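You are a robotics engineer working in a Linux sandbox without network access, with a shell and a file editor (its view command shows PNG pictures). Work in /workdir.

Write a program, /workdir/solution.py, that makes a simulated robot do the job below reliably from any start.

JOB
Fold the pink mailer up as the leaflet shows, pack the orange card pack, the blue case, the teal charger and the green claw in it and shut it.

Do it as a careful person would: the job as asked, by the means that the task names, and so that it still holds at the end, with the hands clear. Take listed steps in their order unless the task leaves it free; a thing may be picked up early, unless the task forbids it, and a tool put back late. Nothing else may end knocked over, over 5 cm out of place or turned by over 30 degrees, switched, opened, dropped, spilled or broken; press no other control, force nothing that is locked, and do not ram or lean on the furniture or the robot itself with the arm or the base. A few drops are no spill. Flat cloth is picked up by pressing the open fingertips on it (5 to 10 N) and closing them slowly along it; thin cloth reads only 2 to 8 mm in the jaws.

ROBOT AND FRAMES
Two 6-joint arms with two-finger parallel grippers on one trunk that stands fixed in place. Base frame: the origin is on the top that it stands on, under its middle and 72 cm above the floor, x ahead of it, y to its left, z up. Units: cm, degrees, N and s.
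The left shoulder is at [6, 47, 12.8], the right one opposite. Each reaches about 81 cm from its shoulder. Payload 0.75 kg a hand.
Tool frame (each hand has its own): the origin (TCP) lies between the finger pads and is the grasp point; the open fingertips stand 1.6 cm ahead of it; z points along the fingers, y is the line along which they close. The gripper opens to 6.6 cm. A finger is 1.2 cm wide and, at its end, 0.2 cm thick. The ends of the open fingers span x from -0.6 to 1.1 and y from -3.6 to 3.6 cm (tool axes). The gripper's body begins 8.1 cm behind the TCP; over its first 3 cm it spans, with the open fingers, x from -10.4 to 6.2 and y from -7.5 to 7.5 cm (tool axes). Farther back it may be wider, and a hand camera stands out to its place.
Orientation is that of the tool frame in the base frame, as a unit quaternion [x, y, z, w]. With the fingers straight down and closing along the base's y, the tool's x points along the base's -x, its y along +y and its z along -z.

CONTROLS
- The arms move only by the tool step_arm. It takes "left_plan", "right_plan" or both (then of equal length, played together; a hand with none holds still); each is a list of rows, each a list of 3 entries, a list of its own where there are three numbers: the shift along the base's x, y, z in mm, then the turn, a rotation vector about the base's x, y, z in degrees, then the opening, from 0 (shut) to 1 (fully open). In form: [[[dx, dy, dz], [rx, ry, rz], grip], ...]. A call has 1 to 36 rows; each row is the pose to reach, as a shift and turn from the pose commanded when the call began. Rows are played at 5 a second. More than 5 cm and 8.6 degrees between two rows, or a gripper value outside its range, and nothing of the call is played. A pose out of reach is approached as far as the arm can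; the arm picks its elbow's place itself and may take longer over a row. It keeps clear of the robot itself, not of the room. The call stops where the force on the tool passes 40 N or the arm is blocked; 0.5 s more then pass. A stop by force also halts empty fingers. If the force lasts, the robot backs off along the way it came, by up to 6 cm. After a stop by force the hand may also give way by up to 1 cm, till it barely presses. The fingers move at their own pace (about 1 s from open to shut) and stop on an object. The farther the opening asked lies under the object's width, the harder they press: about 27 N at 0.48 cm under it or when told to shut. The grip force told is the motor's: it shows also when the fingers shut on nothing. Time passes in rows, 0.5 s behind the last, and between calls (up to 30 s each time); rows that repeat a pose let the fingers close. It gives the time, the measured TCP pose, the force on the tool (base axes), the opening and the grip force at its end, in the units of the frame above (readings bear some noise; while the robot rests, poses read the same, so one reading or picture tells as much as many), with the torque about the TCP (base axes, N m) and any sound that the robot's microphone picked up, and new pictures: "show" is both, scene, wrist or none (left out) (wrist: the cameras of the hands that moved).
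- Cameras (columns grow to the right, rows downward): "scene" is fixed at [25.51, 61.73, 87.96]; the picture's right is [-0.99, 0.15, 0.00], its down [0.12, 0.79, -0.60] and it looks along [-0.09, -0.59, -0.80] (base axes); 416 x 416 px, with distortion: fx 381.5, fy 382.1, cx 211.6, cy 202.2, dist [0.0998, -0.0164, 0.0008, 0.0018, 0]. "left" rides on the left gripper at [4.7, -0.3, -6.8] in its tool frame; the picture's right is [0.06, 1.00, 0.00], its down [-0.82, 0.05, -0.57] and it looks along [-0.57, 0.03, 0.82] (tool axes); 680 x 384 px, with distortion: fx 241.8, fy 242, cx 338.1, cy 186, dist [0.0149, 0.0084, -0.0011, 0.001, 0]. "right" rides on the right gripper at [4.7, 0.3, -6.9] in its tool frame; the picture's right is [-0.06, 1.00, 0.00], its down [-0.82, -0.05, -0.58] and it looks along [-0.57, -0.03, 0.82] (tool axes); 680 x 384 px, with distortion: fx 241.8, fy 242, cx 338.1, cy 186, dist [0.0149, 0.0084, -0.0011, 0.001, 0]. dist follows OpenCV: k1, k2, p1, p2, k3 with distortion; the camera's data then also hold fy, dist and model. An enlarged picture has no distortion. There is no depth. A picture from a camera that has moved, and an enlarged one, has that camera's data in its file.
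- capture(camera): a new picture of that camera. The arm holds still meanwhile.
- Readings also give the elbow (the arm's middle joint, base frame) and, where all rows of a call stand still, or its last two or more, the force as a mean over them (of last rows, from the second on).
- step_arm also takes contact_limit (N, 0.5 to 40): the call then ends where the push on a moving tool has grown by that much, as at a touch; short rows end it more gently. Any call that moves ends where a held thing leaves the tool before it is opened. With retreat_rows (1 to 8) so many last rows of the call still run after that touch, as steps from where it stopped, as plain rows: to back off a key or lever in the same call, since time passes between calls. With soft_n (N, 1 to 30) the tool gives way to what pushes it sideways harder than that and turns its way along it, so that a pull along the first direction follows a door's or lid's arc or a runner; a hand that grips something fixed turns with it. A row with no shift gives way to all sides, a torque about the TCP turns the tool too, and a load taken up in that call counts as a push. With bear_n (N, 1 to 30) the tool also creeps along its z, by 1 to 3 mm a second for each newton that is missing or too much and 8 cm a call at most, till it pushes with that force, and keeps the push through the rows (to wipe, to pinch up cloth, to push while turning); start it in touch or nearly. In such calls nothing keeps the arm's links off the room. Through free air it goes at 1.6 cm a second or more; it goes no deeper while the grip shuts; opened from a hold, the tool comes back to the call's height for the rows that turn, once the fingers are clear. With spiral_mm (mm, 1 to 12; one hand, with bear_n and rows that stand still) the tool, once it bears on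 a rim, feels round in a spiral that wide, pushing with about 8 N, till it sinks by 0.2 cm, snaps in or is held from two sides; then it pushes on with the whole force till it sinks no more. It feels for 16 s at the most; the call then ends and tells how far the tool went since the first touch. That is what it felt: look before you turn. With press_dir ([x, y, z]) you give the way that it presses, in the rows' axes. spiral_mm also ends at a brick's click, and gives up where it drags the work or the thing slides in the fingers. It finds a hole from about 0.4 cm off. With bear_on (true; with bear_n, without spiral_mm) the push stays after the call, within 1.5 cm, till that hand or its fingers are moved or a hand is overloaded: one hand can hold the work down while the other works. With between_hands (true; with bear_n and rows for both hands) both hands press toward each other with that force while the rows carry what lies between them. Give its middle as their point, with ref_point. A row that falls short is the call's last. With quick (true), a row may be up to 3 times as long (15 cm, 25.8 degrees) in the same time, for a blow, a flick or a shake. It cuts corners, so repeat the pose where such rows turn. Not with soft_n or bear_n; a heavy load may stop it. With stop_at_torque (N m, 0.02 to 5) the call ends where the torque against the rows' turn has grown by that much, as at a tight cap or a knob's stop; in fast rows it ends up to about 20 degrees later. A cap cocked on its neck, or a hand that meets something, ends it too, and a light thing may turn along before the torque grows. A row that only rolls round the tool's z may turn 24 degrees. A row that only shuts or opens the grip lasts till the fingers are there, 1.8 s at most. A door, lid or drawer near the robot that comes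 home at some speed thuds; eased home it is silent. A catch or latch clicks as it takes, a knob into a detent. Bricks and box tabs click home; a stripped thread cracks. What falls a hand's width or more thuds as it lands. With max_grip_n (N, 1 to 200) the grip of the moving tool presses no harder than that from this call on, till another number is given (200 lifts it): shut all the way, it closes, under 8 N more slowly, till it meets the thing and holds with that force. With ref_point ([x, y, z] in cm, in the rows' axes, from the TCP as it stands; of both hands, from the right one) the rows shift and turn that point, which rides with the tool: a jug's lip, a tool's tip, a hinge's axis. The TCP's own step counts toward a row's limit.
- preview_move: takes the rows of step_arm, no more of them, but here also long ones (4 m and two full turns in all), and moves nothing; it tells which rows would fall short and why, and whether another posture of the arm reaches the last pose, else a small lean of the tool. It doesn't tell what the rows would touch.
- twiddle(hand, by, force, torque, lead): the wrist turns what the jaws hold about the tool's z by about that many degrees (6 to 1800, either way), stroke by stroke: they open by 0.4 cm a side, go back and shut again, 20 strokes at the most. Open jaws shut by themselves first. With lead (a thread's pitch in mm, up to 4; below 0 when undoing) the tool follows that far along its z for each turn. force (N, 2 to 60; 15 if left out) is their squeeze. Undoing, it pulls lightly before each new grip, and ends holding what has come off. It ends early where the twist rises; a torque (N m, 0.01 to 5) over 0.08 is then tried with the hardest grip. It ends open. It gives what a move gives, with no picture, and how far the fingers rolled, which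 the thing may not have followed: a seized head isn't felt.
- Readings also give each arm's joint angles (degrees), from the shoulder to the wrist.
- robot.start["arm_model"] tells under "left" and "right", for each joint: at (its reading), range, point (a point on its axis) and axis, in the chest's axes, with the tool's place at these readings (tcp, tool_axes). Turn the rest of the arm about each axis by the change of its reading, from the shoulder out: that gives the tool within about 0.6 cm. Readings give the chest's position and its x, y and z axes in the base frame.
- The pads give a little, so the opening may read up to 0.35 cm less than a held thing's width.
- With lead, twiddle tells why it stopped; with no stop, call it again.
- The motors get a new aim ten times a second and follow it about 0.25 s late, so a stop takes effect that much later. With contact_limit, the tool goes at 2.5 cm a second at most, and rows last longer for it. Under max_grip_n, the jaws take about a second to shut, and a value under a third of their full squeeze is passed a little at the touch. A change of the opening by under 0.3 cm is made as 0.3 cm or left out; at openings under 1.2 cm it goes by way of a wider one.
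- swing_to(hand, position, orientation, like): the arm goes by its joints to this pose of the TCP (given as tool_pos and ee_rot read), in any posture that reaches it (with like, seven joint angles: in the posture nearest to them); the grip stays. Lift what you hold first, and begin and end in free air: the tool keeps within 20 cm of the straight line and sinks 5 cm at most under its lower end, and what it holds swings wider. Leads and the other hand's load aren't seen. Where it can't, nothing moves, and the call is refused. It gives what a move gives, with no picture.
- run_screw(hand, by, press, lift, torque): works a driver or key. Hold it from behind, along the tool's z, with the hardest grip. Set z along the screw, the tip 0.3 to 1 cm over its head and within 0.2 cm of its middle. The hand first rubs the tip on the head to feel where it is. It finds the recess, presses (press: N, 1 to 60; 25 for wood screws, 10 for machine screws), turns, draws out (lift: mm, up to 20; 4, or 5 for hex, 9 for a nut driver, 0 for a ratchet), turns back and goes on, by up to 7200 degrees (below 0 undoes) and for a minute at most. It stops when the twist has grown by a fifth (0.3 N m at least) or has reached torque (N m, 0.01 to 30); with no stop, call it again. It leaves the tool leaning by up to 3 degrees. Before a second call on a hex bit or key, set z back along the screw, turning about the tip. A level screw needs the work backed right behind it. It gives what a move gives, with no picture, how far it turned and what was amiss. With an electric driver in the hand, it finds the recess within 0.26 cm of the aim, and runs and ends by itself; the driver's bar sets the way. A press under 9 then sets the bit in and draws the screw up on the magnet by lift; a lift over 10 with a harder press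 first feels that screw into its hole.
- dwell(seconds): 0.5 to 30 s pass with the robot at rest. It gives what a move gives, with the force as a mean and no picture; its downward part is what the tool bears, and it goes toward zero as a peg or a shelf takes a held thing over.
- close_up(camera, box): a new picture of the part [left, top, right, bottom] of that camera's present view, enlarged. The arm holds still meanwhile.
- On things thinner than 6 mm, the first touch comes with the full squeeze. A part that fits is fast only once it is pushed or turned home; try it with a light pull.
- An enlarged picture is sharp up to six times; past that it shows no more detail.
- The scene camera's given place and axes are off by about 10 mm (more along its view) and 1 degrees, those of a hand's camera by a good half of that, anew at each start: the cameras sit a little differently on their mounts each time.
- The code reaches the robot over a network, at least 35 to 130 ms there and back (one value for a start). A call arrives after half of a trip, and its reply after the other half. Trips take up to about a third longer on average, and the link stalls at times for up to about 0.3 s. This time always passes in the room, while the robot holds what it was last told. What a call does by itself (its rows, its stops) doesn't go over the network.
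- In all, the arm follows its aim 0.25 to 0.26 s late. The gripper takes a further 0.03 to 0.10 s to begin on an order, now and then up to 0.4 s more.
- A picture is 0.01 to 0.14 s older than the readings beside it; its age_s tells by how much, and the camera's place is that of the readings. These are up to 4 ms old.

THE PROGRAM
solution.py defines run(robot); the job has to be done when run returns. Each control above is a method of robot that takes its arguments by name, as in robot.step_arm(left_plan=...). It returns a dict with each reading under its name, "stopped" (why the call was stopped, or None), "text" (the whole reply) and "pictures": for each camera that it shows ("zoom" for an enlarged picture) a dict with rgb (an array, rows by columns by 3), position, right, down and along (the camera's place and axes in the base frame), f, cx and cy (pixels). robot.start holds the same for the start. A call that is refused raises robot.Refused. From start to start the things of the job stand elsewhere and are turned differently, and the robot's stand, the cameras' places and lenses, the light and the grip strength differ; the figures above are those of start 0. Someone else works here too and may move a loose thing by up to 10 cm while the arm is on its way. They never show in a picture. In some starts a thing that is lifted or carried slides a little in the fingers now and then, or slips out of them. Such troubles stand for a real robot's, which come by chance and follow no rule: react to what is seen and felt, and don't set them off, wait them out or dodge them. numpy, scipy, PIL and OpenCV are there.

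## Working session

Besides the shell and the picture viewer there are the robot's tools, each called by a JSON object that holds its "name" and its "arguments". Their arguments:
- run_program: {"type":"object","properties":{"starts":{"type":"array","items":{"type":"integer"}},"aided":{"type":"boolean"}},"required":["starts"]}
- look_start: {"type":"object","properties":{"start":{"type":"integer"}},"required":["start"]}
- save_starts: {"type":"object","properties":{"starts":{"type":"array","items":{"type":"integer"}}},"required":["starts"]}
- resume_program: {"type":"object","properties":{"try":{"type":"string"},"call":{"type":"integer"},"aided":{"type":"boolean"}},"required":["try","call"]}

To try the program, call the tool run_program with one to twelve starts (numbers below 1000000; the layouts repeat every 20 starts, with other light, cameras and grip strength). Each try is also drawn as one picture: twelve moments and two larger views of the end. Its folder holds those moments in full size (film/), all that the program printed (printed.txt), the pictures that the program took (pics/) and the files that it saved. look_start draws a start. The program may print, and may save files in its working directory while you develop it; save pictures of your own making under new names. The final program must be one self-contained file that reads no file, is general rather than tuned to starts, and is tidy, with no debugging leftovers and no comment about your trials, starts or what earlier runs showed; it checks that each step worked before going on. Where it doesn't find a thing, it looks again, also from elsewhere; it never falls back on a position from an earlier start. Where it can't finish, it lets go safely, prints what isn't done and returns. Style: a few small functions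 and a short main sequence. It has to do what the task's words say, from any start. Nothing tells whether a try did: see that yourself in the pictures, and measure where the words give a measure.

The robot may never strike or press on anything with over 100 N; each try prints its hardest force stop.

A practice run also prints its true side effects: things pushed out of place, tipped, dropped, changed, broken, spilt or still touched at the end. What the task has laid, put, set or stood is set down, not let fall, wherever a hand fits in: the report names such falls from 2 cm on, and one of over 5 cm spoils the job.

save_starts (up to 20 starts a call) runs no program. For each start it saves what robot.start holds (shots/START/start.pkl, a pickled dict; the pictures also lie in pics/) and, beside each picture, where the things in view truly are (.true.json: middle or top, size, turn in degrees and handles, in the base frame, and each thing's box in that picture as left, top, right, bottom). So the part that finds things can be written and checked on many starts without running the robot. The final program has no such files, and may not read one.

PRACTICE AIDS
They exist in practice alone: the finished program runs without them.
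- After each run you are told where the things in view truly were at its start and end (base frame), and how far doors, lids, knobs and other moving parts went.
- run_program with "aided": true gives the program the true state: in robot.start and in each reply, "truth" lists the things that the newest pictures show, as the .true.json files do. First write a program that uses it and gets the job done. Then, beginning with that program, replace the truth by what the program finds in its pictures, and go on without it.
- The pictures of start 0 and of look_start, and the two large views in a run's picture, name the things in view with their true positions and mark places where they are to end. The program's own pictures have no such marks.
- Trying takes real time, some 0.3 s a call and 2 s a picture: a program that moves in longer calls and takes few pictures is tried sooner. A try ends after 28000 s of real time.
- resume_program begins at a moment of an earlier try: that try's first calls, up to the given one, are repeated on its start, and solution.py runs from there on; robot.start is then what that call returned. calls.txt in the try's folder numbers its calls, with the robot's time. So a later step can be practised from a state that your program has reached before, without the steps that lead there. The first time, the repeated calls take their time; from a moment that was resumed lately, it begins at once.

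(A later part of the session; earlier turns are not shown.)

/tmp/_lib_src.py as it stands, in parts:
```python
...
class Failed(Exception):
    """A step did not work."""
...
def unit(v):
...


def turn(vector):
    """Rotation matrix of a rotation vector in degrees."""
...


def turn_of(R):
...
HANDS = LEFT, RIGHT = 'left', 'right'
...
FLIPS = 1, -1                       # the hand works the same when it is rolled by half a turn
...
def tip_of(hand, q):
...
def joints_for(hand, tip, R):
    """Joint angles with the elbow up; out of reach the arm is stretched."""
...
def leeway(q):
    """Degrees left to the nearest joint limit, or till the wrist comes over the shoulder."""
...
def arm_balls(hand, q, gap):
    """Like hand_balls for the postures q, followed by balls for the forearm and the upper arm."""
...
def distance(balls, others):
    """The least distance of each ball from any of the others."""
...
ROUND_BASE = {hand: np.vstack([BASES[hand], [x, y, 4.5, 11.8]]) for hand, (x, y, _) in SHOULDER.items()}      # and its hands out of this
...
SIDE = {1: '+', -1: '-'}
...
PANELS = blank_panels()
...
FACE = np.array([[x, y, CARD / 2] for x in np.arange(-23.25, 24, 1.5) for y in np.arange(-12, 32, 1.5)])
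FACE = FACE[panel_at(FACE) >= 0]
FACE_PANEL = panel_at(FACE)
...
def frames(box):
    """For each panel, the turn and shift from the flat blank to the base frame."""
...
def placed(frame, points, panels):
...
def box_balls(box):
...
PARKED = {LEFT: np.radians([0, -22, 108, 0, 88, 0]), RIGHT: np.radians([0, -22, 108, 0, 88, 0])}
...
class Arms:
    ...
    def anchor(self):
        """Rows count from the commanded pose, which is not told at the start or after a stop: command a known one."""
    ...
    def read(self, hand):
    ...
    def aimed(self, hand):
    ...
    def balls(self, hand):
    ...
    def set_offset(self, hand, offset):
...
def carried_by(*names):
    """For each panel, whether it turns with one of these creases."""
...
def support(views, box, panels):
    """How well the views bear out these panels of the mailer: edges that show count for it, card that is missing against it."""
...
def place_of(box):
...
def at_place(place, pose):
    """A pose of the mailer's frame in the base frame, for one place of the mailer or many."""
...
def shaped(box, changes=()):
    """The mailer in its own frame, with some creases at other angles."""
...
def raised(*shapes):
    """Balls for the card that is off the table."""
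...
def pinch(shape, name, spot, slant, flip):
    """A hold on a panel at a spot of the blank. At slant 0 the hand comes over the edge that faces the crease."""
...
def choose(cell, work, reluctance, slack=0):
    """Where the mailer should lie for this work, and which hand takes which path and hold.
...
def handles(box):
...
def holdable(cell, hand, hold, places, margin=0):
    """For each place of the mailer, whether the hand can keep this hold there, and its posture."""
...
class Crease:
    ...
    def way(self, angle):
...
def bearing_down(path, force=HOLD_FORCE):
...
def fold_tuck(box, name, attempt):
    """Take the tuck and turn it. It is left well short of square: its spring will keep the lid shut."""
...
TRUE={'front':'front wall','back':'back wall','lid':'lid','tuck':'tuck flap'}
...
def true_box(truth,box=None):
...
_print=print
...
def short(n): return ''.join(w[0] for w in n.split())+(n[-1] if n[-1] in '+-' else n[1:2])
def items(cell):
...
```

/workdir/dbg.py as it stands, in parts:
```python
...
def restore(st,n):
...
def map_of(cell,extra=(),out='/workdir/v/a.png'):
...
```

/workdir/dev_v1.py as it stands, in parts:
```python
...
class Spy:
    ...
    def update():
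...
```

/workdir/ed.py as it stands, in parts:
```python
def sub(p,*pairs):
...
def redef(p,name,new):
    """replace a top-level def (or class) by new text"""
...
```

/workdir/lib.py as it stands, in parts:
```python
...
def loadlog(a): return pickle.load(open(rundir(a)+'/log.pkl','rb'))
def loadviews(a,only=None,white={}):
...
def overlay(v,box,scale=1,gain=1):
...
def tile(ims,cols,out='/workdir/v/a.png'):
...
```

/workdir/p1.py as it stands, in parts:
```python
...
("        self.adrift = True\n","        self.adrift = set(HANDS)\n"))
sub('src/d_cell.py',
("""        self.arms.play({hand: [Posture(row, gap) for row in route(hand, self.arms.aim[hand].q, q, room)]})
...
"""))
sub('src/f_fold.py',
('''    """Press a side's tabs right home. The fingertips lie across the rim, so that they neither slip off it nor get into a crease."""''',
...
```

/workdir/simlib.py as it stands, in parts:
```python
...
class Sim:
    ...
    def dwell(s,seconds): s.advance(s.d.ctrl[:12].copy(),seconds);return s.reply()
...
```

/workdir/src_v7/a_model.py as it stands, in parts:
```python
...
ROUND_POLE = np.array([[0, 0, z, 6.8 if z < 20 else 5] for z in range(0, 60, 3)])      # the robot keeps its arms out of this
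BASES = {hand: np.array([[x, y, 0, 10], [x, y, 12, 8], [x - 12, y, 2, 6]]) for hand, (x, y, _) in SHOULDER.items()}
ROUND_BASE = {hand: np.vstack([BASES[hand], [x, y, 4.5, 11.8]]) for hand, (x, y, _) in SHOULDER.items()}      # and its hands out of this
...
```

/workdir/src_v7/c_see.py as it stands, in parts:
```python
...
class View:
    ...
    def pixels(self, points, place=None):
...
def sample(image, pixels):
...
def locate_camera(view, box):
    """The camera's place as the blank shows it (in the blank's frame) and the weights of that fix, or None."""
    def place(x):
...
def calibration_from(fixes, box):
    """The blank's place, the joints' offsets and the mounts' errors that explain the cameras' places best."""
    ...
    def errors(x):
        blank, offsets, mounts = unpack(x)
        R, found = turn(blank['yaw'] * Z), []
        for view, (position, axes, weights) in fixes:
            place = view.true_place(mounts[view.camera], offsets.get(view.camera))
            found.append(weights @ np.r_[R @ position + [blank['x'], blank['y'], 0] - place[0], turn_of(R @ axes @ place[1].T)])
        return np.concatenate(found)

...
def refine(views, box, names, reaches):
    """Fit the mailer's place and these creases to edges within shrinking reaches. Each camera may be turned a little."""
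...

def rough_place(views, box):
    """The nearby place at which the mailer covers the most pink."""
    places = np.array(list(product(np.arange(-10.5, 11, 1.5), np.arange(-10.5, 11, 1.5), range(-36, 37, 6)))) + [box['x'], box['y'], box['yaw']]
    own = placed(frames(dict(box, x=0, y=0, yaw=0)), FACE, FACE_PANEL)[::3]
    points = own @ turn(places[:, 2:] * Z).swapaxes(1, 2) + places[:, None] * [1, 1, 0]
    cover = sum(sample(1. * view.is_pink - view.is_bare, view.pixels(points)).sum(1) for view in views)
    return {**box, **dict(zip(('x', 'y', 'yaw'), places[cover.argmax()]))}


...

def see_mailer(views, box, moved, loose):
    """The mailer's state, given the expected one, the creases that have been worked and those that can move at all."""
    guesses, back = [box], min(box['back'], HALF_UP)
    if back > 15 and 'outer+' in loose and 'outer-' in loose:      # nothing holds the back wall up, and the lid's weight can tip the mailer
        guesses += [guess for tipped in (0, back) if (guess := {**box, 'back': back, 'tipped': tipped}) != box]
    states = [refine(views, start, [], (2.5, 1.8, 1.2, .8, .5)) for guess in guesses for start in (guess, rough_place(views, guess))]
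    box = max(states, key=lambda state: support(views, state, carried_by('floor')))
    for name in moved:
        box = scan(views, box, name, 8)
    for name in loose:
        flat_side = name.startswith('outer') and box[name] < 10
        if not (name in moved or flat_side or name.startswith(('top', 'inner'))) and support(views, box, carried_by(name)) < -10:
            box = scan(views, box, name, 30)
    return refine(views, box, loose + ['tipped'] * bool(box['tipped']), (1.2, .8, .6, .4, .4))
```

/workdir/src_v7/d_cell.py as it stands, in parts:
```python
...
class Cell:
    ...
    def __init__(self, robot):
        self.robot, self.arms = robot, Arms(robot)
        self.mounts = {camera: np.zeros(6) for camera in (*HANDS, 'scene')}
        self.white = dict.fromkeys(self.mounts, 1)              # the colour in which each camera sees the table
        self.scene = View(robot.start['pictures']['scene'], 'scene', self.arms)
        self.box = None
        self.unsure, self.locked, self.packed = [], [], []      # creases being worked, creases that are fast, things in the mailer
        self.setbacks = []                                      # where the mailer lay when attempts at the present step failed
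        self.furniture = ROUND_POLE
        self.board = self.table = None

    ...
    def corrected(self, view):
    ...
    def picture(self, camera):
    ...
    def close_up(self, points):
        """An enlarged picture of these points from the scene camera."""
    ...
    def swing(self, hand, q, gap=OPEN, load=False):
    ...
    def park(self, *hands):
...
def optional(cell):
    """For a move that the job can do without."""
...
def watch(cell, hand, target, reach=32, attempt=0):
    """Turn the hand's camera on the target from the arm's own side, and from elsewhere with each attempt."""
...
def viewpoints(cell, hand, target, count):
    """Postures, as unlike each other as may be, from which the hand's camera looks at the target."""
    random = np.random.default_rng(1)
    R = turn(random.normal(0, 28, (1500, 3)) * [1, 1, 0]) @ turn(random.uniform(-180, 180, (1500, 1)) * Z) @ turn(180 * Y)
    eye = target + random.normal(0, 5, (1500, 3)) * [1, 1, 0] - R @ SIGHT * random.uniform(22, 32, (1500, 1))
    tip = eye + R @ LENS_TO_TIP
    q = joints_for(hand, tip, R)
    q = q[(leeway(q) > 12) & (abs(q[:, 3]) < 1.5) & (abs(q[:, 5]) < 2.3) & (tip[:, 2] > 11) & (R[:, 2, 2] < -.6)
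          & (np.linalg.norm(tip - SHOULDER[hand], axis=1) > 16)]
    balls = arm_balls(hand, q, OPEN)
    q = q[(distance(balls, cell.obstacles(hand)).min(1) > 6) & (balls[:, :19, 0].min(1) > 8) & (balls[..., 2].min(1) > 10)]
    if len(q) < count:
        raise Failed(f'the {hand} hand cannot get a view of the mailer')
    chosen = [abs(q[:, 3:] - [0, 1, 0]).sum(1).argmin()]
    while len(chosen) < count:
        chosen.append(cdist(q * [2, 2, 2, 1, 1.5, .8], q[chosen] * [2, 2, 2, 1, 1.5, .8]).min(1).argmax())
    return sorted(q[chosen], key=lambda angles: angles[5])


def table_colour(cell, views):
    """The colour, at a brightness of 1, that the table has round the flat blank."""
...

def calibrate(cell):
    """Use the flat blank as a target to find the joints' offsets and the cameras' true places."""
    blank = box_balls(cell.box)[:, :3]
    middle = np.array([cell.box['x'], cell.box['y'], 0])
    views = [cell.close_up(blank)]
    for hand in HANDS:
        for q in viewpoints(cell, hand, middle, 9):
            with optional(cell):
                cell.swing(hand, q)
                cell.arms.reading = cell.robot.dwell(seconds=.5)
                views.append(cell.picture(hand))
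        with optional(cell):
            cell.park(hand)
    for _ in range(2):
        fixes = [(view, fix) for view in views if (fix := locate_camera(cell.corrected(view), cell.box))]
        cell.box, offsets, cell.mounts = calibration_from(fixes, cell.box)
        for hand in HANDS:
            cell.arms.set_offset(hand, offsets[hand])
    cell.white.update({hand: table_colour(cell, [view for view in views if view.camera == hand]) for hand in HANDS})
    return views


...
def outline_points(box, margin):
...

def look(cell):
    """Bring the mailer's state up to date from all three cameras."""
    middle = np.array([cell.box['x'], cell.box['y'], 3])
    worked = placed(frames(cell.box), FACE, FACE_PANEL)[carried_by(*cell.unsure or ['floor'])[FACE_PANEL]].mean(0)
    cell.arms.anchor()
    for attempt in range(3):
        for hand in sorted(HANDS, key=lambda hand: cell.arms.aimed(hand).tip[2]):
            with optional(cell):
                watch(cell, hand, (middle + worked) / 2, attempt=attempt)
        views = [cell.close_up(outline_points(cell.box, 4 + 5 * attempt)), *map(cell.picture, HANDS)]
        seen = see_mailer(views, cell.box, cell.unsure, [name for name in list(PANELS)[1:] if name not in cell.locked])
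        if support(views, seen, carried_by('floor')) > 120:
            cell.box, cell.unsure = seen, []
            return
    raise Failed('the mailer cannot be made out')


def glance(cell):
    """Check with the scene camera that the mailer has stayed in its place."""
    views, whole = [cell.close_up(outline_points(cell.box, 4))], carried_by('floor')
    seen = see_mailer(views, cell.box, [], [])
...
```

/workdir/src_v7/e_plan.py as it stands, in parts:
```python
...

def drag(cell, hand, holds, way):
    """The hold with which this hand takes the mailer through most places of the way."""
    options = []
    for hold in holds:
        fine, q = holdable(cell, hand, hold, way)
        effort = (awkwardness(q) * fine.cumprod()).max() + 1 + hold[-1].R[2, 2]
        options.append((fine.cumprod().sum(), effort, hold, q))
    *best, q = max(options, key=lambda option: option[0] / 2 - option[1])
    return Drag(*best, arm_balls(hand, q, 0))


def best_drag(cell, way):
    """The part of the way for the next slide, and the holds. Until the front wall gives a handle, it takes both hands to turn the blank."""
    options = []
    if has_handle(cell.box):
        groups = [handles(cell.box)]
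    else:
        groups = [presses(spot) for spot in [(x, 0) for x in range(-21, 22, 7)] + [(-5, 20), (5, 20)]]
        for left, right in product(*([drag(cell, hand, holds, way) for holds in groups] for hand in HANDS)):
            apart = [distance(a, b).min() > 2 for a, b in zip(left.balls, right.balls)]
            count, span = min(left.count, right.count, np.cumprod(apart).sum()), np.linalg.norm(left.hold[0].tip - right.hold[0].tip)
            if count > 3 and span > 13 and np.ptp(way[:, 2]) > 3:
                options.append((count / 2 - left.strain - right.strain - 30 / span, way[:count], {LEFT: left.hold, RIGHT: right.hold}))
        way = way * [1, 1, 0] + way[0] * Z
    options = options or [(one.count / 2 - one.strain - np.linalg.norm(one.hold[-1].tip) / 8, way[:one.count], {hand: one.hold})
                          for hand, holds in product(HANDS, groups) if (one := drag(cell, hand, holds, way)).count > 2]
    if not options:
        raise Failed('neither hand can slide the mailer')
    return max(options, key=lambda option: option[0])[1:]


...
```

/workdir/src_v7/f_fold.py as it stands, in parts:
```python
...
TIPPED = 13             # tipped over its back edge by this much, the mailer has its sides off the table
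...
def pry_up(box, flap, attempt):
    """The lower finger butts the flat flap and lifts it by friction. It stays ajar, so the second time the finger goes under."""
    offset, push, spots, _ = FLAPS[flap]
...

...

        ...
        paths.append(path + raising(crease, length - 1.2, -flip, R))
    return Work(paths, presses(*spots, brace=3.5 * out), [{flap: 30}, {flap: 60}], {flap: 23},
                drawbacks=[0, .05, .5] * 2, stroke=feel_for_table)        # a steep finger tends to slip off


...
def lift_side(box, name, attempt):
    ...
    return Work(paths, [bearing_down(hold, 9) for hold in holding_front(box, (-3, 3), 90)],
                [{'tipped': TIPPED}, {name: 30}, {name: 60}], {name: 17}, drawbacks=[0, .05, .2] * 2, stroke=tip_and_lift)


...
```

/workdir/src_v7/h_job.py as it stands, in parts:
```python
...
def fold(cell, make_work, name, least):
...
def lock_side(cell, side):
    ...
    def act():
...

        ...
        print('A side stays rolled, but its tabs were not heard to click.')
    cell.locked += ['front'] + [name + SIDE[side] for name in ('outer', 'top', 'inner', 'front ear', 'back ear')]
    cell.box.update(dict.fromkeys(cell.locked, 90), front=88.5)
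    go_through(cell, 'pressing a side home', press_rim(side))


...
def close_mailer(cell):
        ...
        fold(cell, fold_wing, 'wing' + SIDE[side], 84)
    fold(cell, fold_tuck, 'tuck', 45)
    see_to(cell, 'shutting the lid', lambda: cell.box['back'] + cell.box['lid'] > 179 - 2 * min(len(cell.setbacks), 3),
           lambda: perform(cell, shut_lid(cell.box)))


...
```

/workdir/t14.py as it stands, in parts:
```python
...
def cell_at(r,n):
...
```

```bash
cd /workdir && cat t15.py t16.py; python3 no.py 49.139 | tail -22; grep -n -B3 -A3 '!!' runs/049_start118/notes.txt
```

```text
"""t15.py RUN.START/N...: redo the look that ended at call N (first attempt)"""
import sys;args=sys.argv[1:];sys.argv=sys.argv[:1];exec(open('t14.py').read().split("if __name__")[0])
def looks(r):
    L=loadlog(r);V=loadviews(r)
    for i,v in enumerate(V[:-2]):
        if [x.camera for x in V[i:i+3]]==['scene','left','right'] and V[i+2].e['n']==v.e['n']+2: yield V[i:i+3]
def redo(r,views,moved=None):
    n=views[-1].e['n'];cell=cell_at(r,n-1);b={'tipped':0,**views[0].e['box']};t=true_box(views[-1].truth,b)
    moved=[k for k in TRUE if abs(b[k]-cell.box[k])>.01 and not k.startswith(('top','inner'))] if moved is None else moved;t0=time.time()
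    s=see_mailer(views,b,moved,[k for k in list(PANELS)[1:] if k not in cell.locked]);W=carried_by('floor');f=frames(s);N=sum(len(edges_in(v,f,v.place)[0]) for v in views)
    fresh={x['name'] for v in views for x in v.e.get('truth',[])}
    return s,t,'%s %d S%.0f/%d (%.0f)'%(r,n,support(views,s,W),N,support(views,refine(views,t,[],(.8,.5)),W))+' e%.1f,%.1f,%.0f '%tuple(place_of(s)-place_of(t))+' '.join(f"{short(k)}{s[k]:.0f}({t[k]:.0f})" for k in [*TRUE,'tipped'] if (abs(s[k]-t[k])>8 and 'pink mailer '+TRUE.get(k,'') in fresh) or abs(s[k]-b[k])>12)+' %.0fs'%(time.time()-t0)
for a in args:
    r,n,*m=a.split('/')
    for views in looks(r):
        if n=='all' or int(n.split('-')[0])<=views[-1].e['n']<=int(n.split('-')[-1]): _print(redo(r,views,m or None)[2],flush=True)
exec(open('/workdir/dbg.py').read())
r=sys.argv[1];ns=[int(a) for a in sys.argv[2:]]
cell=real(r,ns[-1]+1)
V=loadviews(r,only=ns);ims=[]
g=table_grid((-26,-70),(74,70),.3);E=g[abs(cell.inland(g))<.1]
for v in V:
    im=overlay(v,v.e['box'],1,1.3)
    for p in v.pixels(E):
        if v.shows(p): cv2.circle(im,(int(p[0]),int(p[1])),1,(0,0,255))
    ims.append(im)
tile(ims,2)
49.139  S63(13,-28,59) E0.4,-0.0,0
63 FRONT: S(15,-18,129)lr#7 L74(13,-27,84) P0.82r0,199 L92 fr=20
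92 FRONT: S(11,-19,103)lr#5 L105(12,-24,91) S(12,-20,111)lr#7 L118(12,-22,102) P1.28l9,97 L141 fr=88 fe+=-17 fe-=-17
141 BACK EAR+: S(18,-28,62)r#9 L152 P0.14l3,166 L168 be+=22
168 BACK EAR+: P0.70l2,277 L190 be+=89
190 BACK EAR-: S(18,-11,153)r#19 L201 P0.23r0,189 L218 be-=22
218 BACK EAR-: S(22,-13,152)r#9 L229 P0.08r5,159 L252 be-=90
252 BACK: S(12,-19,92)r L263(12,-19,94) P2.79r20,128 L285 ba=40
285 FRONT EAR-: S(18,-11,134)r#9~-2.4 L295 P0.03r2,4 L317 fe-=89(84)
317 FRONT EAR+: S(14,-24,84)r#15 L328 P2.16l1,1 L352 fe+=90
352 LOCKING A SIDE:
352 OUTER-: S(28,-14,145)r#19~-6.6 L363 tu=-19(0) S(15,-18,105)r#17 L374(15,-18,103) P1.40r0,19 <383 stopped in row 5 (right hand): the force on > L394 P1.88r0,19 <403 stopped in row 5 (right hand): the force on > L422 E-14.2,-13.8,-21 ti=0(38) <422 the mailer cannot be made out> L438 E-14.2,-13.8,-21 <438 the mailer cannot be made out. Not done: fol>
122-660   look 15 -3 -124 e -0.4 0.1 -0
123-660   plan 0.56 l p [4] h [2]
124-689   look 15 -3 -124 e -0.4 0.1 -0 w-90(90)
125:689 !! folding the wing-: the mailer cannot be made out
126-697   look 15 -3 -125 e -0.3 -0.0 -1
127-697 == folding the tuck t1735
128-697   slide 31 -13 45
```

```bash
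cd /workdir && export OMP_NUM_THREADS=1 OPENBLAS_NUM_THREADS=1; (python3 t15.py 49.139/350-440 > /tmp/a1.txt 2>&1 &); python3 t15.py 49.118/640-720; sleep 8; cat /tmp/a1.txt; python3 - <<'E'
exec(open('/workdir/lib.py').read())
_print([(e['n'],*e['pictures']) for e in loadlog('49.139') if e['pictures'] and e['n']>360])
E
```

```text
49.118 650 S420/1423 (435) e-0.4,0.1,0  1s
49.118 660 S449/1159 (444) e-0.4,0.1,-0  1s
49.118 682 S118/1620 (110) e-0.3,0.0,-0  3s
49.118 686 S80/1528 (91) e-0.3,-0.1,-0  3s
49.118 689 S71/1529 (81) e-0.3,-0.1,-0  3s
49.118 697 S152/1612 (126) e-0.3,-0.0,-1  3s
49.118 708 S416/1562 (428) e-0.3,0.0,-0  1s
49.118 720 S587/1662 (640) e-0.3,0.1,-1  1s
49.139 352 S522/1382 (527) e0.4,-0.0,1  2s
49.139 363 S717/1513 (731) e0.4,0.0,1 tu-19(0) 1s
49.139 374 S444/1591 (496) e0.4,-0.0,0 tu-19(0) 1s
49.139 394 S387/965 (362) e0.3,-0.1,-0 tu-20(0) 1s
49.139 414 S-359/1139 (429) e-2.1,-2.9,-59 tu-20(0) ti36(38) 4s
49.139 418 S-207/1196 (-4) e-1.4,-4.2,-57 fr86(72) tu-20(0) ti37(38) 4s
49.139 422 S-456/1060 (-80) e-1.8,-1.3,12 tu-20(0) 4s
49.139 430 S-360/1136 (427) e-2.2,-2.9,-59 tu-20(0) ti36(38) 4s
49.139 434 S-63/1064 (1) e0.4,-0.2,-0 fr84(72) tu-20(0) 3s
[(361, 'zoom'), (362, 'left'), (363, 'right'), (372, 'zoom'), (373, 'left'), (374, 'right'), (378, 'zoom'), (392, 'zoom'), (393, 'left'), (394, 'right'), (398, 'zoom'), (412, 'zoom'), (413, 'left'), (414, 'right'), (416, 'zoom'), (417, 'left'), (418, 'right'), (420, 'zoom'), (421, 'left'), (422, 'right'), (428, 'zoom'), (429, 'left'), (430, 'right'), (432, 'zoom'), (433, 'left'), (434, 'right'), (436, 'zoom'), (437, 'left'), (438, 'right')]
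```

```bash
cd /workdir && cat > t26.py <<'E'
"""overlay of the true state on the pictures"""
exec(open('/workdir/lib.py').read())
ims=[]
for a in sys.argv[1:]:
    r,n=a.split('/');n=int(n)
    V=loadviews(r,only=range(n-2,n+1));b=V[0].e['box']
    t=true_box(V[-1].truth,b)
    _print(a,place_of(t),t['tipped'],[round(support([v],t,carried_by('floor'))) for v in V])
    ims+=[overlay(v,t,.62 if v.camera!='scene' else 384*.62/len(v.rgb),1.3) for v in V]
tile(ims,3)
E
python3 t26.py 49.118/682 49.139/414 49.139/418 49.139/422
```

```text
49.118/682 [  15.6   -2.7 -124. ] 0 [-21, 172, -310]
49.139/414 [ 29.6  -4.5 124. ] 38 [-96, 0, -122]
49.139/418 [ 29.6  -4.5 124. ] 38 [-60, 0, -73]
49.139/422 [ 29.6  -4.5 124. ] 38 [-69, 0, -113]
```

View /workdir/v/a.png

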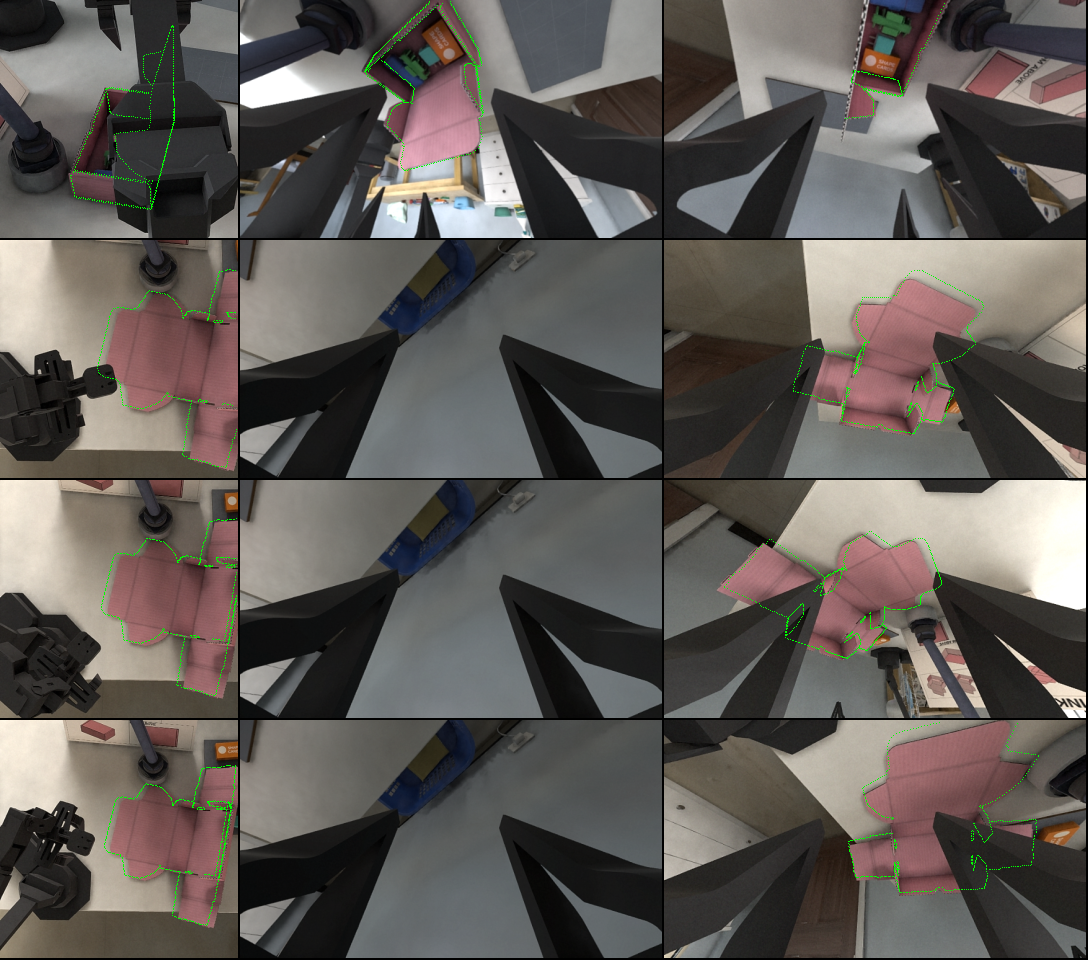

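```bash
cd /workdir && python3 - <<'E'
from ed import *
redef('src/c_see.py','rough_place','''
def rough_place(views, box, spread=1):
    """The nearby place at which the mailer covers the most pink. With a greater spread the search begins farther afield."""
    steps = np.array(list(product(np.arange(-10.5, 11, 1.5), np.arange(-10.5, 11, 1.5), range(-36, 37, 6))))
    places = spread * steps + [box['x'], box['y'], box['yaw']]
    own = placed(frames(dict(box, x=0, y=0, yaw=0)), FACE, FACE_PANEL)[::3]
    points = own @ turn(places[:, 2:] * Z).swapaxes(1, 2) + places[:, None] * [1, 1, 0]
    cover = sum(sample(1. * view.is_pink - view.is_bare, view.pixels(points)).sum(1) for view in views)
    box = {**box, **dict(zip(('x', 'y', 'yaw'), places[cover.argmax()]))}
    return rough_place(views, box) if spread > 1 else box
''')
sub('src/c_see.py',("def see_mailer(views, box, moved, loose):","def see_mailer(views, box, moved, loose, spread=1):"),
("""    states = [refine(views, start, [], (2.5, 1.8, 1.2, .8, .5)) for guess in guesses for start in (guess, rough_place(views, guess))]
    box = max(states, key=lambda state: support(views, state, carried_by('floor')))
""","""    guesses += [rough_place(views, guess, wide) for guess in guesses for wide in {1, spread}]
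    states = [refine(views, guess, [], (2.5, 1.8, 1.2, .8, .5)) for guess in guesses]
    box = max(states, key=lambda state: support(views, state, carried_by('floor')))
"""))
redef('src/d_cell.py','look','''
def look(cell):
    """Bring the mailer's state up to date from all three cameras.
    Further attempts look from elsewhere, search more widely and make do with one camera that has a clear view."""
    middle = np.array([cell.box['x'], cell.box['y'], 3])
    worked = placed(frames(cell.box), FACE, FACE_PANEL)[carried_by(*cell.unsure or ['floor'])[FACE_PANEL]].mean(0)
    target, loose = (middle + worked) / 2, [name for name in list(PANELS)[1:] if name not in cell.locked]
    cell.arms.anchor()
    for attempt in range(4):
        for hand in sorted(HANDS, key=lambda hand: cell.arms.aimed(hand).tip[2]):
            with optional(cell):
                watch(cell, hand, target, attempt=attempt)
        views = [cell.close_up(outline_points(cell.box, 4 + 10 * attempt)), *map(cell.picture, HANDS)]
        seen = see_mailer(views, cell.box, cell.unsure, loose, 1 + attempt)
        worth = [support([view], seen, carried_by('floor')) for view in views]
        if max([sum(worth)] + worth * attempt) > 120:
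            cell.box, cell.unsure = seen, []
            return
    raise Failed('the mailer cannot be made out')
''')
E
cat > t27.py <<'E'
"""t27.py RUN.START/N...: redo looks with several spreads"""
import sys;args=sys.argv[1:];sys.argv=sys.argv[:1];exec(open('t14.py').read().split("if __name")[0])
for a in args:
    r,n=a.split('/');n=int(n);views=loadviews(r,only=range(n-2,n+1));cell=cell_at(r,n-1);b={'tipped':0,**views[0].e['box'],'tuck':0};t=true_box(views[-1].truth,b)
    for sp in 1,2,3,4:
        s=see_mailer(views,b,[],[k for k in list(PANELS)[1:] if k not in cell.locked+['tuck']],sp)
        _print(a,sp,[round(support([v],s,carried_by('floor'))) for v in views],(place_of(s)-place_of(t)).round(1),s['tipped'],' '.join(f"{short(k)}{s[k]:.0f}({t[k]:.0f})" for k in TRUE if abs(s[k]-t[k])>8),flush=True)
E
export OMP_NUM_THREADS=1 OPENBLAS_NUM_THREADS=1; python3 t27.py 49.139/414 49.139/418 49.139/422 49.118/686 49.118/689
python3 - <<'E'
exec(open('/workdir/lib.py').read())
for d in sorted(glob.glob('runs/04[89]_start*')):
    r=d[6:8]+'.'+d.split('start')[1];L=loadlog(r);N=open(d+'/notes.txt').read().split('\n')
    n1=min([int(l.split()[0]) for l in N if 'folding the wing' in l]+[9999])
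    v={k:[t['now'] for e in L if e['n']<n1 for t in e.get('truth',[]) if t['name']=='pink mailer '+TRUE[k]] or [0] for k in ('lid','tuck','wing+','wing-')}
    _print(r,*['%s %.0f..%.0f'%(k,min(x),max(x)) for k,x in v.items() if max(map(abs,x))>1.5],end=' | ')
E
```

```text
49.139/414 1 [-130, -10, -221] [ -2.1  -2.9 -58.9] 35.70131699062708 fr84(70)
49.139/414 2 [200, 0, 194] [1.6 0.7 0.2] 38.57883676093033 fr84(70)
49.139/414 3 [168, 0, 73] [1.5 0.7 0.3] 0 fr84(70) ba1(39)
49.139/414 4 [168, 0, 73] [1.5 0.7 0.3] 0 fr84(70) ba1(39)
49.139/418 1 [46, 0, -91] [ 0.4 -0.3  0.1] 0 fr84(72)
49.139/418 2 [267, 0, 216] [1.6 0.8 0.2] 38.825047520976916 
49.139/418 3 [267, 0, 216] [1.6 0.8 0.2] 38.825047520976916 
49.139/418 4 [47, 0, -92] [ 0.3 -0.2  0.3] 0 fr85(72)
49.139/422 1 [56, 0, -248] [-0.4 -0.5  2.1] 0 fr88(72)
49.139/422 2 [295, 0, 140] [1.5 0.8 0.4] 38.36400866266504 fr85(72)
49.139/422 3 [295, 0, 140] [1.5 0.8 0.4] 38.36400866266504 fr85(72)
49.139/422 4 [-150, 0, -143] [  -4.4   -5.4 -129.4] 0 fr85(72)
49.118/686 1 [-19, 293, -229] [-0.3 -0.1 -0.3] 0.0 
49.118/686 2 [-19, 293, -229] [-0.3 -0.1 -0.3] 0.0 
49.118/686 3 [-19, 293, -229] [-0.3 -0.1 -0.3] 0.0 
49.118/686 4 [-19, 293, -229] [-0.3 -0.1 -0.3] 0.0 
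49.118/689 1 [-20, 294, -226] [-0.3 -0.1 -0.2] 0.0 
49.118/689 2 [-20, 294, -226] [-0.3 -0.1 -0.2] 0.0 
49.118/689 3 [-20, 294, -226] [-0.3 -0.1 -0.2] 0.0 
49.118/689 4 [-20, 294, -226] [-0.3 -0.1 -0.2] 0.0 
48.100 | 48.101 | 48.103 lid -2..0 | 48.105 | 48.106 | 48.107 | 48.109 | 48.110 | 48.111 | 48.112 | 48.113 lid -2..0 | 48.117 | 49.102 | 49.104 | 49.108 | 49.114 wing- -5..0 | 49.115 | 49.116 | 49.118 | 49.119 | 49.124 | 49.125 | 49.129 | 49.139 lid -2..0 | 
```

```bash
cd /workdir && python3 - <<'E'
from ed import *
sub('src/c_see.py',("for wide in {1, spread}]","for wide in range(1, spread + 1)]"))
sub('src/d_cell.py',
("""        self.unsure, self.locked, self.packed = [], [], []      # creases being worked, creases that are fast, things in the mailer
""","""        self.unsure, self.locked = [], ['lid', 'tuck']          # creases being worked, creases that keep their angles
        self.packed = []
"""),
("""    if len(q) < count:
        raise Failed(f'the {hand} hand cannot get a view of the mailer')
""","""    if len(q) < count:
        toward = (tip_of(hand, PARKED[hand])[0] - target) * [1, 1, 0]
        if np.linalg.norm(toward) < 20:
            raise Failed(f'the {hand} hand cannot get a view of the mailer')
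        return viewpoints(cell, hand, target + 4 * unit(toward), count)
"""),
('''the hand's camera looks at the target."""''','''the hand's camera looks at the target or as near to it as it can."""'''))
redef('src/d_cell.py','calibrate','''
def tour(cell, hand):
    """Views of the blank from many postures of one arm."""
    views = []
    for q in viewpoints(cell, hand, np.array([cell.box['x'], cell.box['y'], 0]), 9):
        with optional(cell):
            cell.swing(hand, q)
            cell.arms.reading = cell.robot.dwell(seconds=.5)
            views.append(cell.picture(hand))
    with optional(cell):
        cell.park(hand)
    return views


def camera_fixes(cell, views):
    """The views of one camera that the blank can be fitted in, each with the camera's place."""
    near = rough_place([cell.corrected(view) for view in views], cell.box) if views else None
    return [(view, fix) for view in views if (fix := locate_camera(view, near))]


def calibrate(cell):
    """Use the flat blank as a target to find the joints' offsets and the cameras' true places."""
    views, lacking = {'scene': [cell.close_up(box_balls(cell.box)[:, :3])], LEFT: [], RIGHT: []}, HANDS
    for _ in range(3):
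        for hand in lacking:
            views[hand] += tour(cell, hand)
        for _ in range(2):
            fixes = {camera: camera_fixes(cell, views[camera]) for camera in views}
            cell.box, offsets, cell.mounts = calibration_from(sum(fixes.values(), []), cell.box)
            for hand in HANDS:
                cell.arms.set_offset(hand, offsets[hand])
        if not (lacking := [hand for hand in HANDS if len(fixes[hand]) < 6]):
            cell.white.update({hand: table_colour(cell, views[hand]) for hand in HANDS})
            return sum(views.values(), [])
    raise Failed('the hand cameras do not get a clear view of the mailer')
''')
sub('src/c_see.py',("""            found.append(weights @ np.r_[R @ position + [blank['x'], blank['y'], 0] - place[0], turn_of(R @ axes @ place[1].T)])
        return np.concatenate(found)""","""            found.append(weights @ np.r_[R @ position + [blank['x'], blank['y'], 0] - place[0], turn_of(R @ axes @ place[1].T)])
        return np.ravel(found)"""))
sub('src/h_job.py',("""    cell.locked += ['front'] + [name + SIDE[side] for name in ('outer', 'top', 'inner', 'front ear', 'back ear')]
    cell.box.update(dict.fromkeys(cell.locked, 90), front=88.5)
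""","""    square = {name + SIDE[side]: 90 for name in ('outer', 'top', 'inner', 'front ear', 'back ear')} | {'front': 88.5}
    cell.locked += square
    cell.box.update(square)
"""),("""    fold(cell, fold_tuck, 'tuck', 45)
""","""    cell.locked = [name for name in cell.locked if name not in ('lid', 'tuck')]
    fold(cell, fold_tuck, 'tuck', 45)
"""))
sub('src/f_fold.py',("[{flap: 30}, {flap: 60}], {flap: 23}","[{flap: angle} for angle in (12, 30, 60)], {flap: 23}"),
("[{'tipped': TIPPED}, {name: 30}, {name: 60}], {name: 17}, drawbacks","[{'tipped': TIPPED}, *({name: angle} for angle in (10, 30, 60))], {name: 17}, drawbacks"))
E
python3 - <<'E'
exec(open('/workdir/lib.py').read())
for d in sorted(glob.glob('runs/04[89]_start*')):
    r=d[6:8]+'.'+d.split('start')[1];L=loadlog(r);N=open(d+'/notes.txt').read().split('\n')
    n0=min([int(l.split()[0]) for l in N if 'folding the wing' in l]+[9999])
    n1=min([int(l.split()[0]) for l in N if 'folding the tuck' in l]+[9999])
    v={k:[t['now'] for e in L if n0<e['n']<=n1 and 'right' in e['pictures'] for t in e.get('truth',[]) if t['name']=='pink mailer '+TRUE[k]] or [0] for k in ('lid','tuck')}
    _print(r,*['%s %.0f..%.0f'%(k,min(x),max(x)) for k,x in v.items() if max(map(abs,x))>1.5],end=' | ')
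E
cat fk2.txt | cut -c1-900 | grep -E '^(14|19|4|9) '; cat blind.py
```

```text
48.100 | 48.101 | 48.103 | 48.105 | 48.106 | 48.107 | 48.109 | 48.110 | 48.111 | 48.112 | 48.113 | 48.117 | 49.102 | 49.104 | 49.108 | 49.114 | 49.115 | 49.116 | 49.118 | 49.119 | 49.124 | 49.125 | 49.129 | 49.139 | 9 (14 -24 58) fr:[16 -22 78]r0.2 fr:r0.6 be+:[18 -24 68]l0.1 be+:l0.1 be-:[24 -12 128]r0.1 be-:r0.0 ba:[12 -16 238][12 -16 238]r1.4 fe-:l0.3 fe+:[28 -14 128]~0.3l0.0 laso: o-:r0.1[26 -12 118]r1.1 pashr:r0.0 laso: o+:[14 -20 78]l0.0[10 -12 68]l0.4 pashr:l0.0 ocpr:[18 2 128]l0.0 bcl:l0.0 mra:l0.0 tce:l0.1{r 36 10 tilt32}l0.0 mra:l0.0 gcr:[16 -4 98]l0.0{r 38 8 tilt32}l0.0 w+:[20 -10 58]l0.3 w-:[14 -6 238][14 -6 238]l1.0 tu:[32 -18 408][30 -20 403][30 -20 403]r0.2 li:r0.0 | 547 calls 1563 s, cpu 259
14 (14 -19 49) fr:[16 -23 79]~0.4r0.2 fr:[20 -25 79]r0.2 be+:l0.5 be+:[18 -21 79]l0.0 be-:[24 -11 129]r0.1 be-:[24 -9 129]r0.0 ba:r1.7 fe-:[22 -11 129]r0.0 fe+:[28 -15 129]l0.0 laso: o-:r0.3[26 -11 119]r0.7 pashr:r0.0 laso: o+:[14 -19 79]l0.0[12 -11 79]l0.7 pashr:l0.0 ocpr:[18 1 129]l0.0 bcl:l0.0 mra:l0.0 tce:[16 -1 109]l0.0{r 36 10 tilt32}l0.0 mra:l0.0 gcr:l0.0{r 38 8 tilt32}l0.0 w+:[20 -11 59]l0.3 w-:[16 -9 239][12 -7 234]l0.9 tu:[30 -19 404][30 -21 404]<neither hand can slide>[30 -21 404]<neither hand can slide>[32 -19 404]<neither hand can slide>[32 -19 404]<neither hand can slide>[32 -19 404]<neither hand can slide>[26 -17 394]<neither hand can slide>[10 -15 304]<neither hand can slide>[26 -17 394]<neither hand can slide><shut the mailer.> | 539 calls 1456 s, cpu 442
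19 (13 -28 59) fr:[15 -18 129][18 -25 94]r0.5 fr:[16 -23 94]r0.4 be+:[24 -25 54]l0.1 be+:[18 -9 154]r0.1 be-:[18 -11 154]r0.2 be-:[24 -15 154]r0.0 ba:[30 -11 214]r2.0 fe-:[18 -11 134]r0.0 fe+:[44 1 234]r0.1 laso: o-:[28 -15 144]r0.4[30 -13 224]l0.2l0.5[16 -17 224]l0.0l0.5l1.1[18 -15 184]l0.3r1.2 pashr:r0.0 laso: o+:r0.7[44 1 234]r2.1 pashr:r0.0 ocpr:[18 -13 234]l0.5 bcl:[18 -11 144]l0.0 mra:[18 -15 144]r0.0 tce:[16 -9 154]l0.1 mra:[16 -15 154]r0.0 gcr:[18 -9 154]l0.0 w+:[18 -15 64]l0.6 w-:[10 -11 234]<no place on the table >[17 -22 269][18 -21 274]l0.4 tu:[30 -17 404]r0.2 li:r0.0 | 788 calls 2396 s, cpu 313
# replaces the seeing by the truth of my own simulators
def _survey(cell):
    cell.box=true_box(cell.robot.truth);cell.set_board(*true_board(cell.robot.truth));cell.park(RIGHT,LEFT);compare(cell,'survey')
    if globals().get('BOX'):
        cell.locked=[n+SIDE[s] for s in SIDE if is_rolled(cell.box,s) and not BOX.get('unlocked') for n in('outer','top','inner','front ear','back ear')];cell.packed=list(THINGS)*bool(BOX.get('packed'))
survey=_survey
Cell.picture=Cell.close_up=lambda s,c:None
def see_mailer(views,box,*a): return true_box(SPY.truth,box) if SIM else box
def support(*a): return 500
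def see_thing(cell,view,name): t=cell.robot.truth[name];return np.array([*t['centre'][:2],t['yaw']+90*(name[0]=='t')])
CARRIED=[]
@wrap
def carry(old,cell,name,*a):
    h=old(cell,name,*a);CARRIED.append(name);return h
def lies_inside(cell,view,name): return name in CARRIED if not SIM else ground(cell,see_thing(cell,view,name))==CARD
def shift_in_hand(*a): return 0*Z
def spot_thing(cell,views,name): return None if name in cell.packed else np.array(cell.robot.truth[name]['centre'])
```

```bash
cd /workdir && export OMP_NUM_THREADS=1 OPENBLAS_NUM_THREADS=1; python3 - <<'E'
exec(open('/workdir/dbg.py').read())
cell=restore(14,497);_print(place_of(cell.box))
p=choose(cell,fold_tuck(cell.box,'tuck',0),.4);way=p.way;_print(way[:12].round(1))
H=handles(cell.box)
for m in 1,0,-.3,-.6,-1:
    _print(m,[[int(max(holdable(cell,hand,h,way,m)[0].cumprod().sum() for h in H))] for hand in HANDS])
for hand in HANDS:
  rows=[]
  for i,hold in enumerate(H):
    places=way[:4];q = joints_for(hand, *(pose := at_place(places, hold[-1]))[:2]);balls=arm_balls(hand,q,0)
    local = np.dstack([(balls[..., :3] - places[:, None] * [1, 1, 0]) @ turn(places[:, 2:] * Z), balls[..., 3]])
    r=np.array([leeway(q)-6,leeway(joints_for(hand, *at_place(places, hold[0])[:2]))+2,distance(balls, cell.furniture).min(1)-1.5,distance(balls[:, :19], ROUND_BASE[hand]).min(1),distance(local[:, 8:], raised(shaped(cell.box))).min(1)-.6])
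    rows.append((r[:,0].min(),i,r.round(1).tolist()))
  for r in sorted(rows)[::-1][:3]: _print(hand,r[1:])
map_of(cell)
E
```

```text
[ 13.78  -8.68 244.  ]
[[ 13.8  -8.7 244. ]
 [ 14.5  -9.4 249. ]
 [ 15.2 -10.1 254. ]
 [ 15.8 -10.7 259. ]
 [ 16.3 -11.2 264. ]
 [ 16.8 -11.7 269. ]
 [ 17.3 -12.2 274. ]
 [ 17.8 -12.7 279. ]
 [ 18.3 -13.2 284. ]
 [ 18.8 -13.7 289. ]
 [ 19.2 -14.1 294. ]
 [ 19.5 -14.4 299. ]]
1 [[1], [1]]
0 [[1], [2]]
-0.3 [[2], [2]]
-0.6 [[2], [3]]
-1 [[2], [3]]
left (27, [[16.3, 12.0, 7.7, 3.5], [26.2, 21.4, 16.7, 12.5], [1.2, -0.1, -1.5, -2.9], [21.3, 21.5, 21.8, 22.2], [0.9, 0.9, 0.9, 0.9]])
left (26, [[16.5, 12.3, 8.0, 4.0], [26.4, 21.7, 17.2, 13.1], [0.3, -0.4, -1.8, -3.2], [24.7, 24.8, 25.1, 25.5], [0.6, 0.6, 0.6, 0.6]])
left (23, [[28.6, 21.4, 14.0, 6.2], [33.5, 26.0, 18.2, 10.3], [-1.4, -2.5, -3.6, -4.5], [23.9, 24.3, 24.7, 25.2], [-0.9, -0.9, -0.9, -0.9]])
right (38, [[6.4, 1.8, -2.7, -9.9], [14.6, 9.5, 5.1, 1.6], [3.5, 5.3, 7.0, 8.7], [9.1, 6.7, 4.6, 2.9], [0.9, 0.9, 0.9, 0.9]])
right (39, [[7.3, 2.8, -2.9, -10.0], [15.6, 10.5, 6.2, 2.8], [2.5, 4.3, 6.0, 7.6], [13.4, 11.4, 9.7, 8.2], [0.6, 0.6, 0.6, 0.6]])
right (18, [[7.1, 1.5, -4.5, -10.9], [18.5, 13.8, 9.7, 6.4], [1.5, 3.2, 4.8, 6.3], [11.3, 9.2, 7.3, 5.7], [-0.7, -0.7, -0.7, -0.7]])
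```

View /workdir/v/a.png

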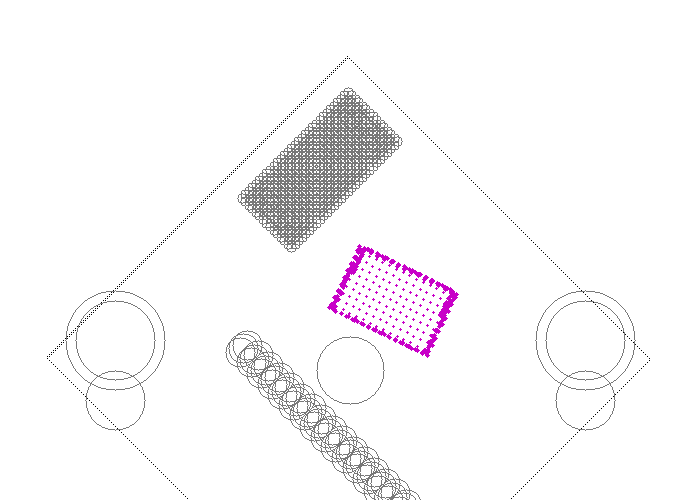

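```bash
cd /workdir && export OMP_NUM_THREADS=1 OPENBLAS_NUM_THREADS=1; python3 - <<'E'
exec(open('/workdir/dbg.py').read())
cell=restore(14,497)
p=choose(cell,fold_tuck(cell.box,'tuck',0),.4);way=p.way
H=handles(cell.box)
S=[bearing_down(pinch(shaped(cell.box),'outer'+n,(14.5*s,-3),slant,flip),5) for s,n in SIDE.items() for slant in (0,-20,20,-40,40) for flip in FLIPS]
for name,HH in ('front',H),('side',S):
  for hand in HANDS:
    F=np.array([holdable(cell,hand,h,way)[0] for h in HH])
    _print(name,hand,''.join(str(min(9,n)) for n in F.sum(0)),F.cumprod(1).sum(1) if name=='side' else '')
E
```

```text
front left 200011111000000000000000000000000 
front right 233355899999999999999999999999999 
side left 000000000000000000000000000000000 [0 0 0 0 0 0 0 0 0 0 0 0 0 0 0 0 0 0 0 0]
side right 133333331111110234554333443346666 [ 0  0  0 14  0  0  0  0  0  0  0  0  0  0  0  0  0  0  0  0]
```

```bash
cd /workdir && python3 - <<'E'
from ed import *
sub('src/e_plan.py',("def drag(cell, hand, holds, way):","def drag(cell, hand, holds, way, margin=0):"),
("        fine, q = holdable(cell, hand, hold, way)\n","        fine, q = holdable(cell, hand, hold, way, margin)\n"),
("""    options = options or [(one.count / 2 - one.strain - np.linalg.norm(one.hold[-1].tip) / 8, way[:one.count], {hand: one.hold})
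                          for hand, holds in product(HANDS, groups) if (one := drag(cell, hand, holds, way)).count > 2]
""","""    for margin in 0, -.5, -1:
        options = options or [(one.count / 2 - one.strain - np.linalg.norm(one.hold[-1].tip) / 8, way[:one.count], {hand: one.hold})
                              for hand, holds in product(HANDS, groups) if (one := drag(cell, hand, holds, way, margin)).count > 2 + margin]
"""))
sub('src/a_model.py',("[[x, y, 0, 10], [x, y, 12, 8]","[[x, y, 0, 10.5], [x, y, 12, 8]"))
E
timeout 570 ./fk.sh 14 19
```

```text
14 (14 -19 49) fr:[16 -23 79]~0.4r0.2 fr:[20 -25 79]r0.2 be+:l0.5 be+:[18 -21 79]l0.0 be-:[24 -11 129]r0.1 be-:[24 -9 129]r0.0 ba:r1.7 fe-:[22 -11 129]r0.0 fe+:[28 -15 129]l0.0 laso: o-:r0.3[26 -11 119]r0.7 pashr:r0.0 laso: o+:[14 -19 79]l0.0[12 -11 79]l0.7 pashr:l0.0 ocpr:[18 1 129]l0.0 bcl:l0.0 mra:l0.0 tce:[16 -1 109]l0.0{r 36 10 tilt32}l0.0 mra:l0.0 gcr:l0.0{r 38 8 tilt32}l0.0 w+:[20 -11 59]l0.3 w-:[16 -9 239][12 -7 234]l0.9 tu:[30 -19 404][30 -21 404][32 -17 409][32 -17 409]r0.2 li:r0.0 | 568 calls 1639 s, cpu 236
19 (13 -28 59) fr:[15 -18 129][18 -25 94]r0.5 fr:[16 -23 94]r0.4 be+:[24 -25 54]l0.1 be+:[18 -9 154]r0.1 be-:[18 -11 154]r0.2 be-:[24 -15 154]r0.0 ba:[30 -11 214]r2.0 fe-:[18 -11 134]r0.0 fe+:[44 1 234]r0.1 laso: o-:[28 -15 144]r0.4[30 -13 224]l0.2l0.5[16 -17 224]l0.0l0.5l1.1[18 -15 184]l0.3r1.2 pashr:r0.0 laso: o+:r0.7[44 1 234]r2.1 pashr:r0.0 ocpr:[18 -13 234]l0.5 bcl:[18 -11 144]l0.0 mra:[18 -15 144]r0.0 tce:[16 -9 154]l0.1 mra:[16 -15 154]r0.0 gcr:[18 -9 154]l0.0 w+:[18 -15 64]l0.6 w-:[10 -11 234]<no place on the table >[17 -22 269][18 -21 274]l0.4 tu:[30 -17 404]r0.2 li:r0.0 | 788 calls 2395 s, cpu 242
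```

```bash
cd /workdir && cp -r src src_v8 && python3 build.py e0.py && python3 -c "import ast;ast.parse(open('solution.py').read())"
```

```text
(no output)
```

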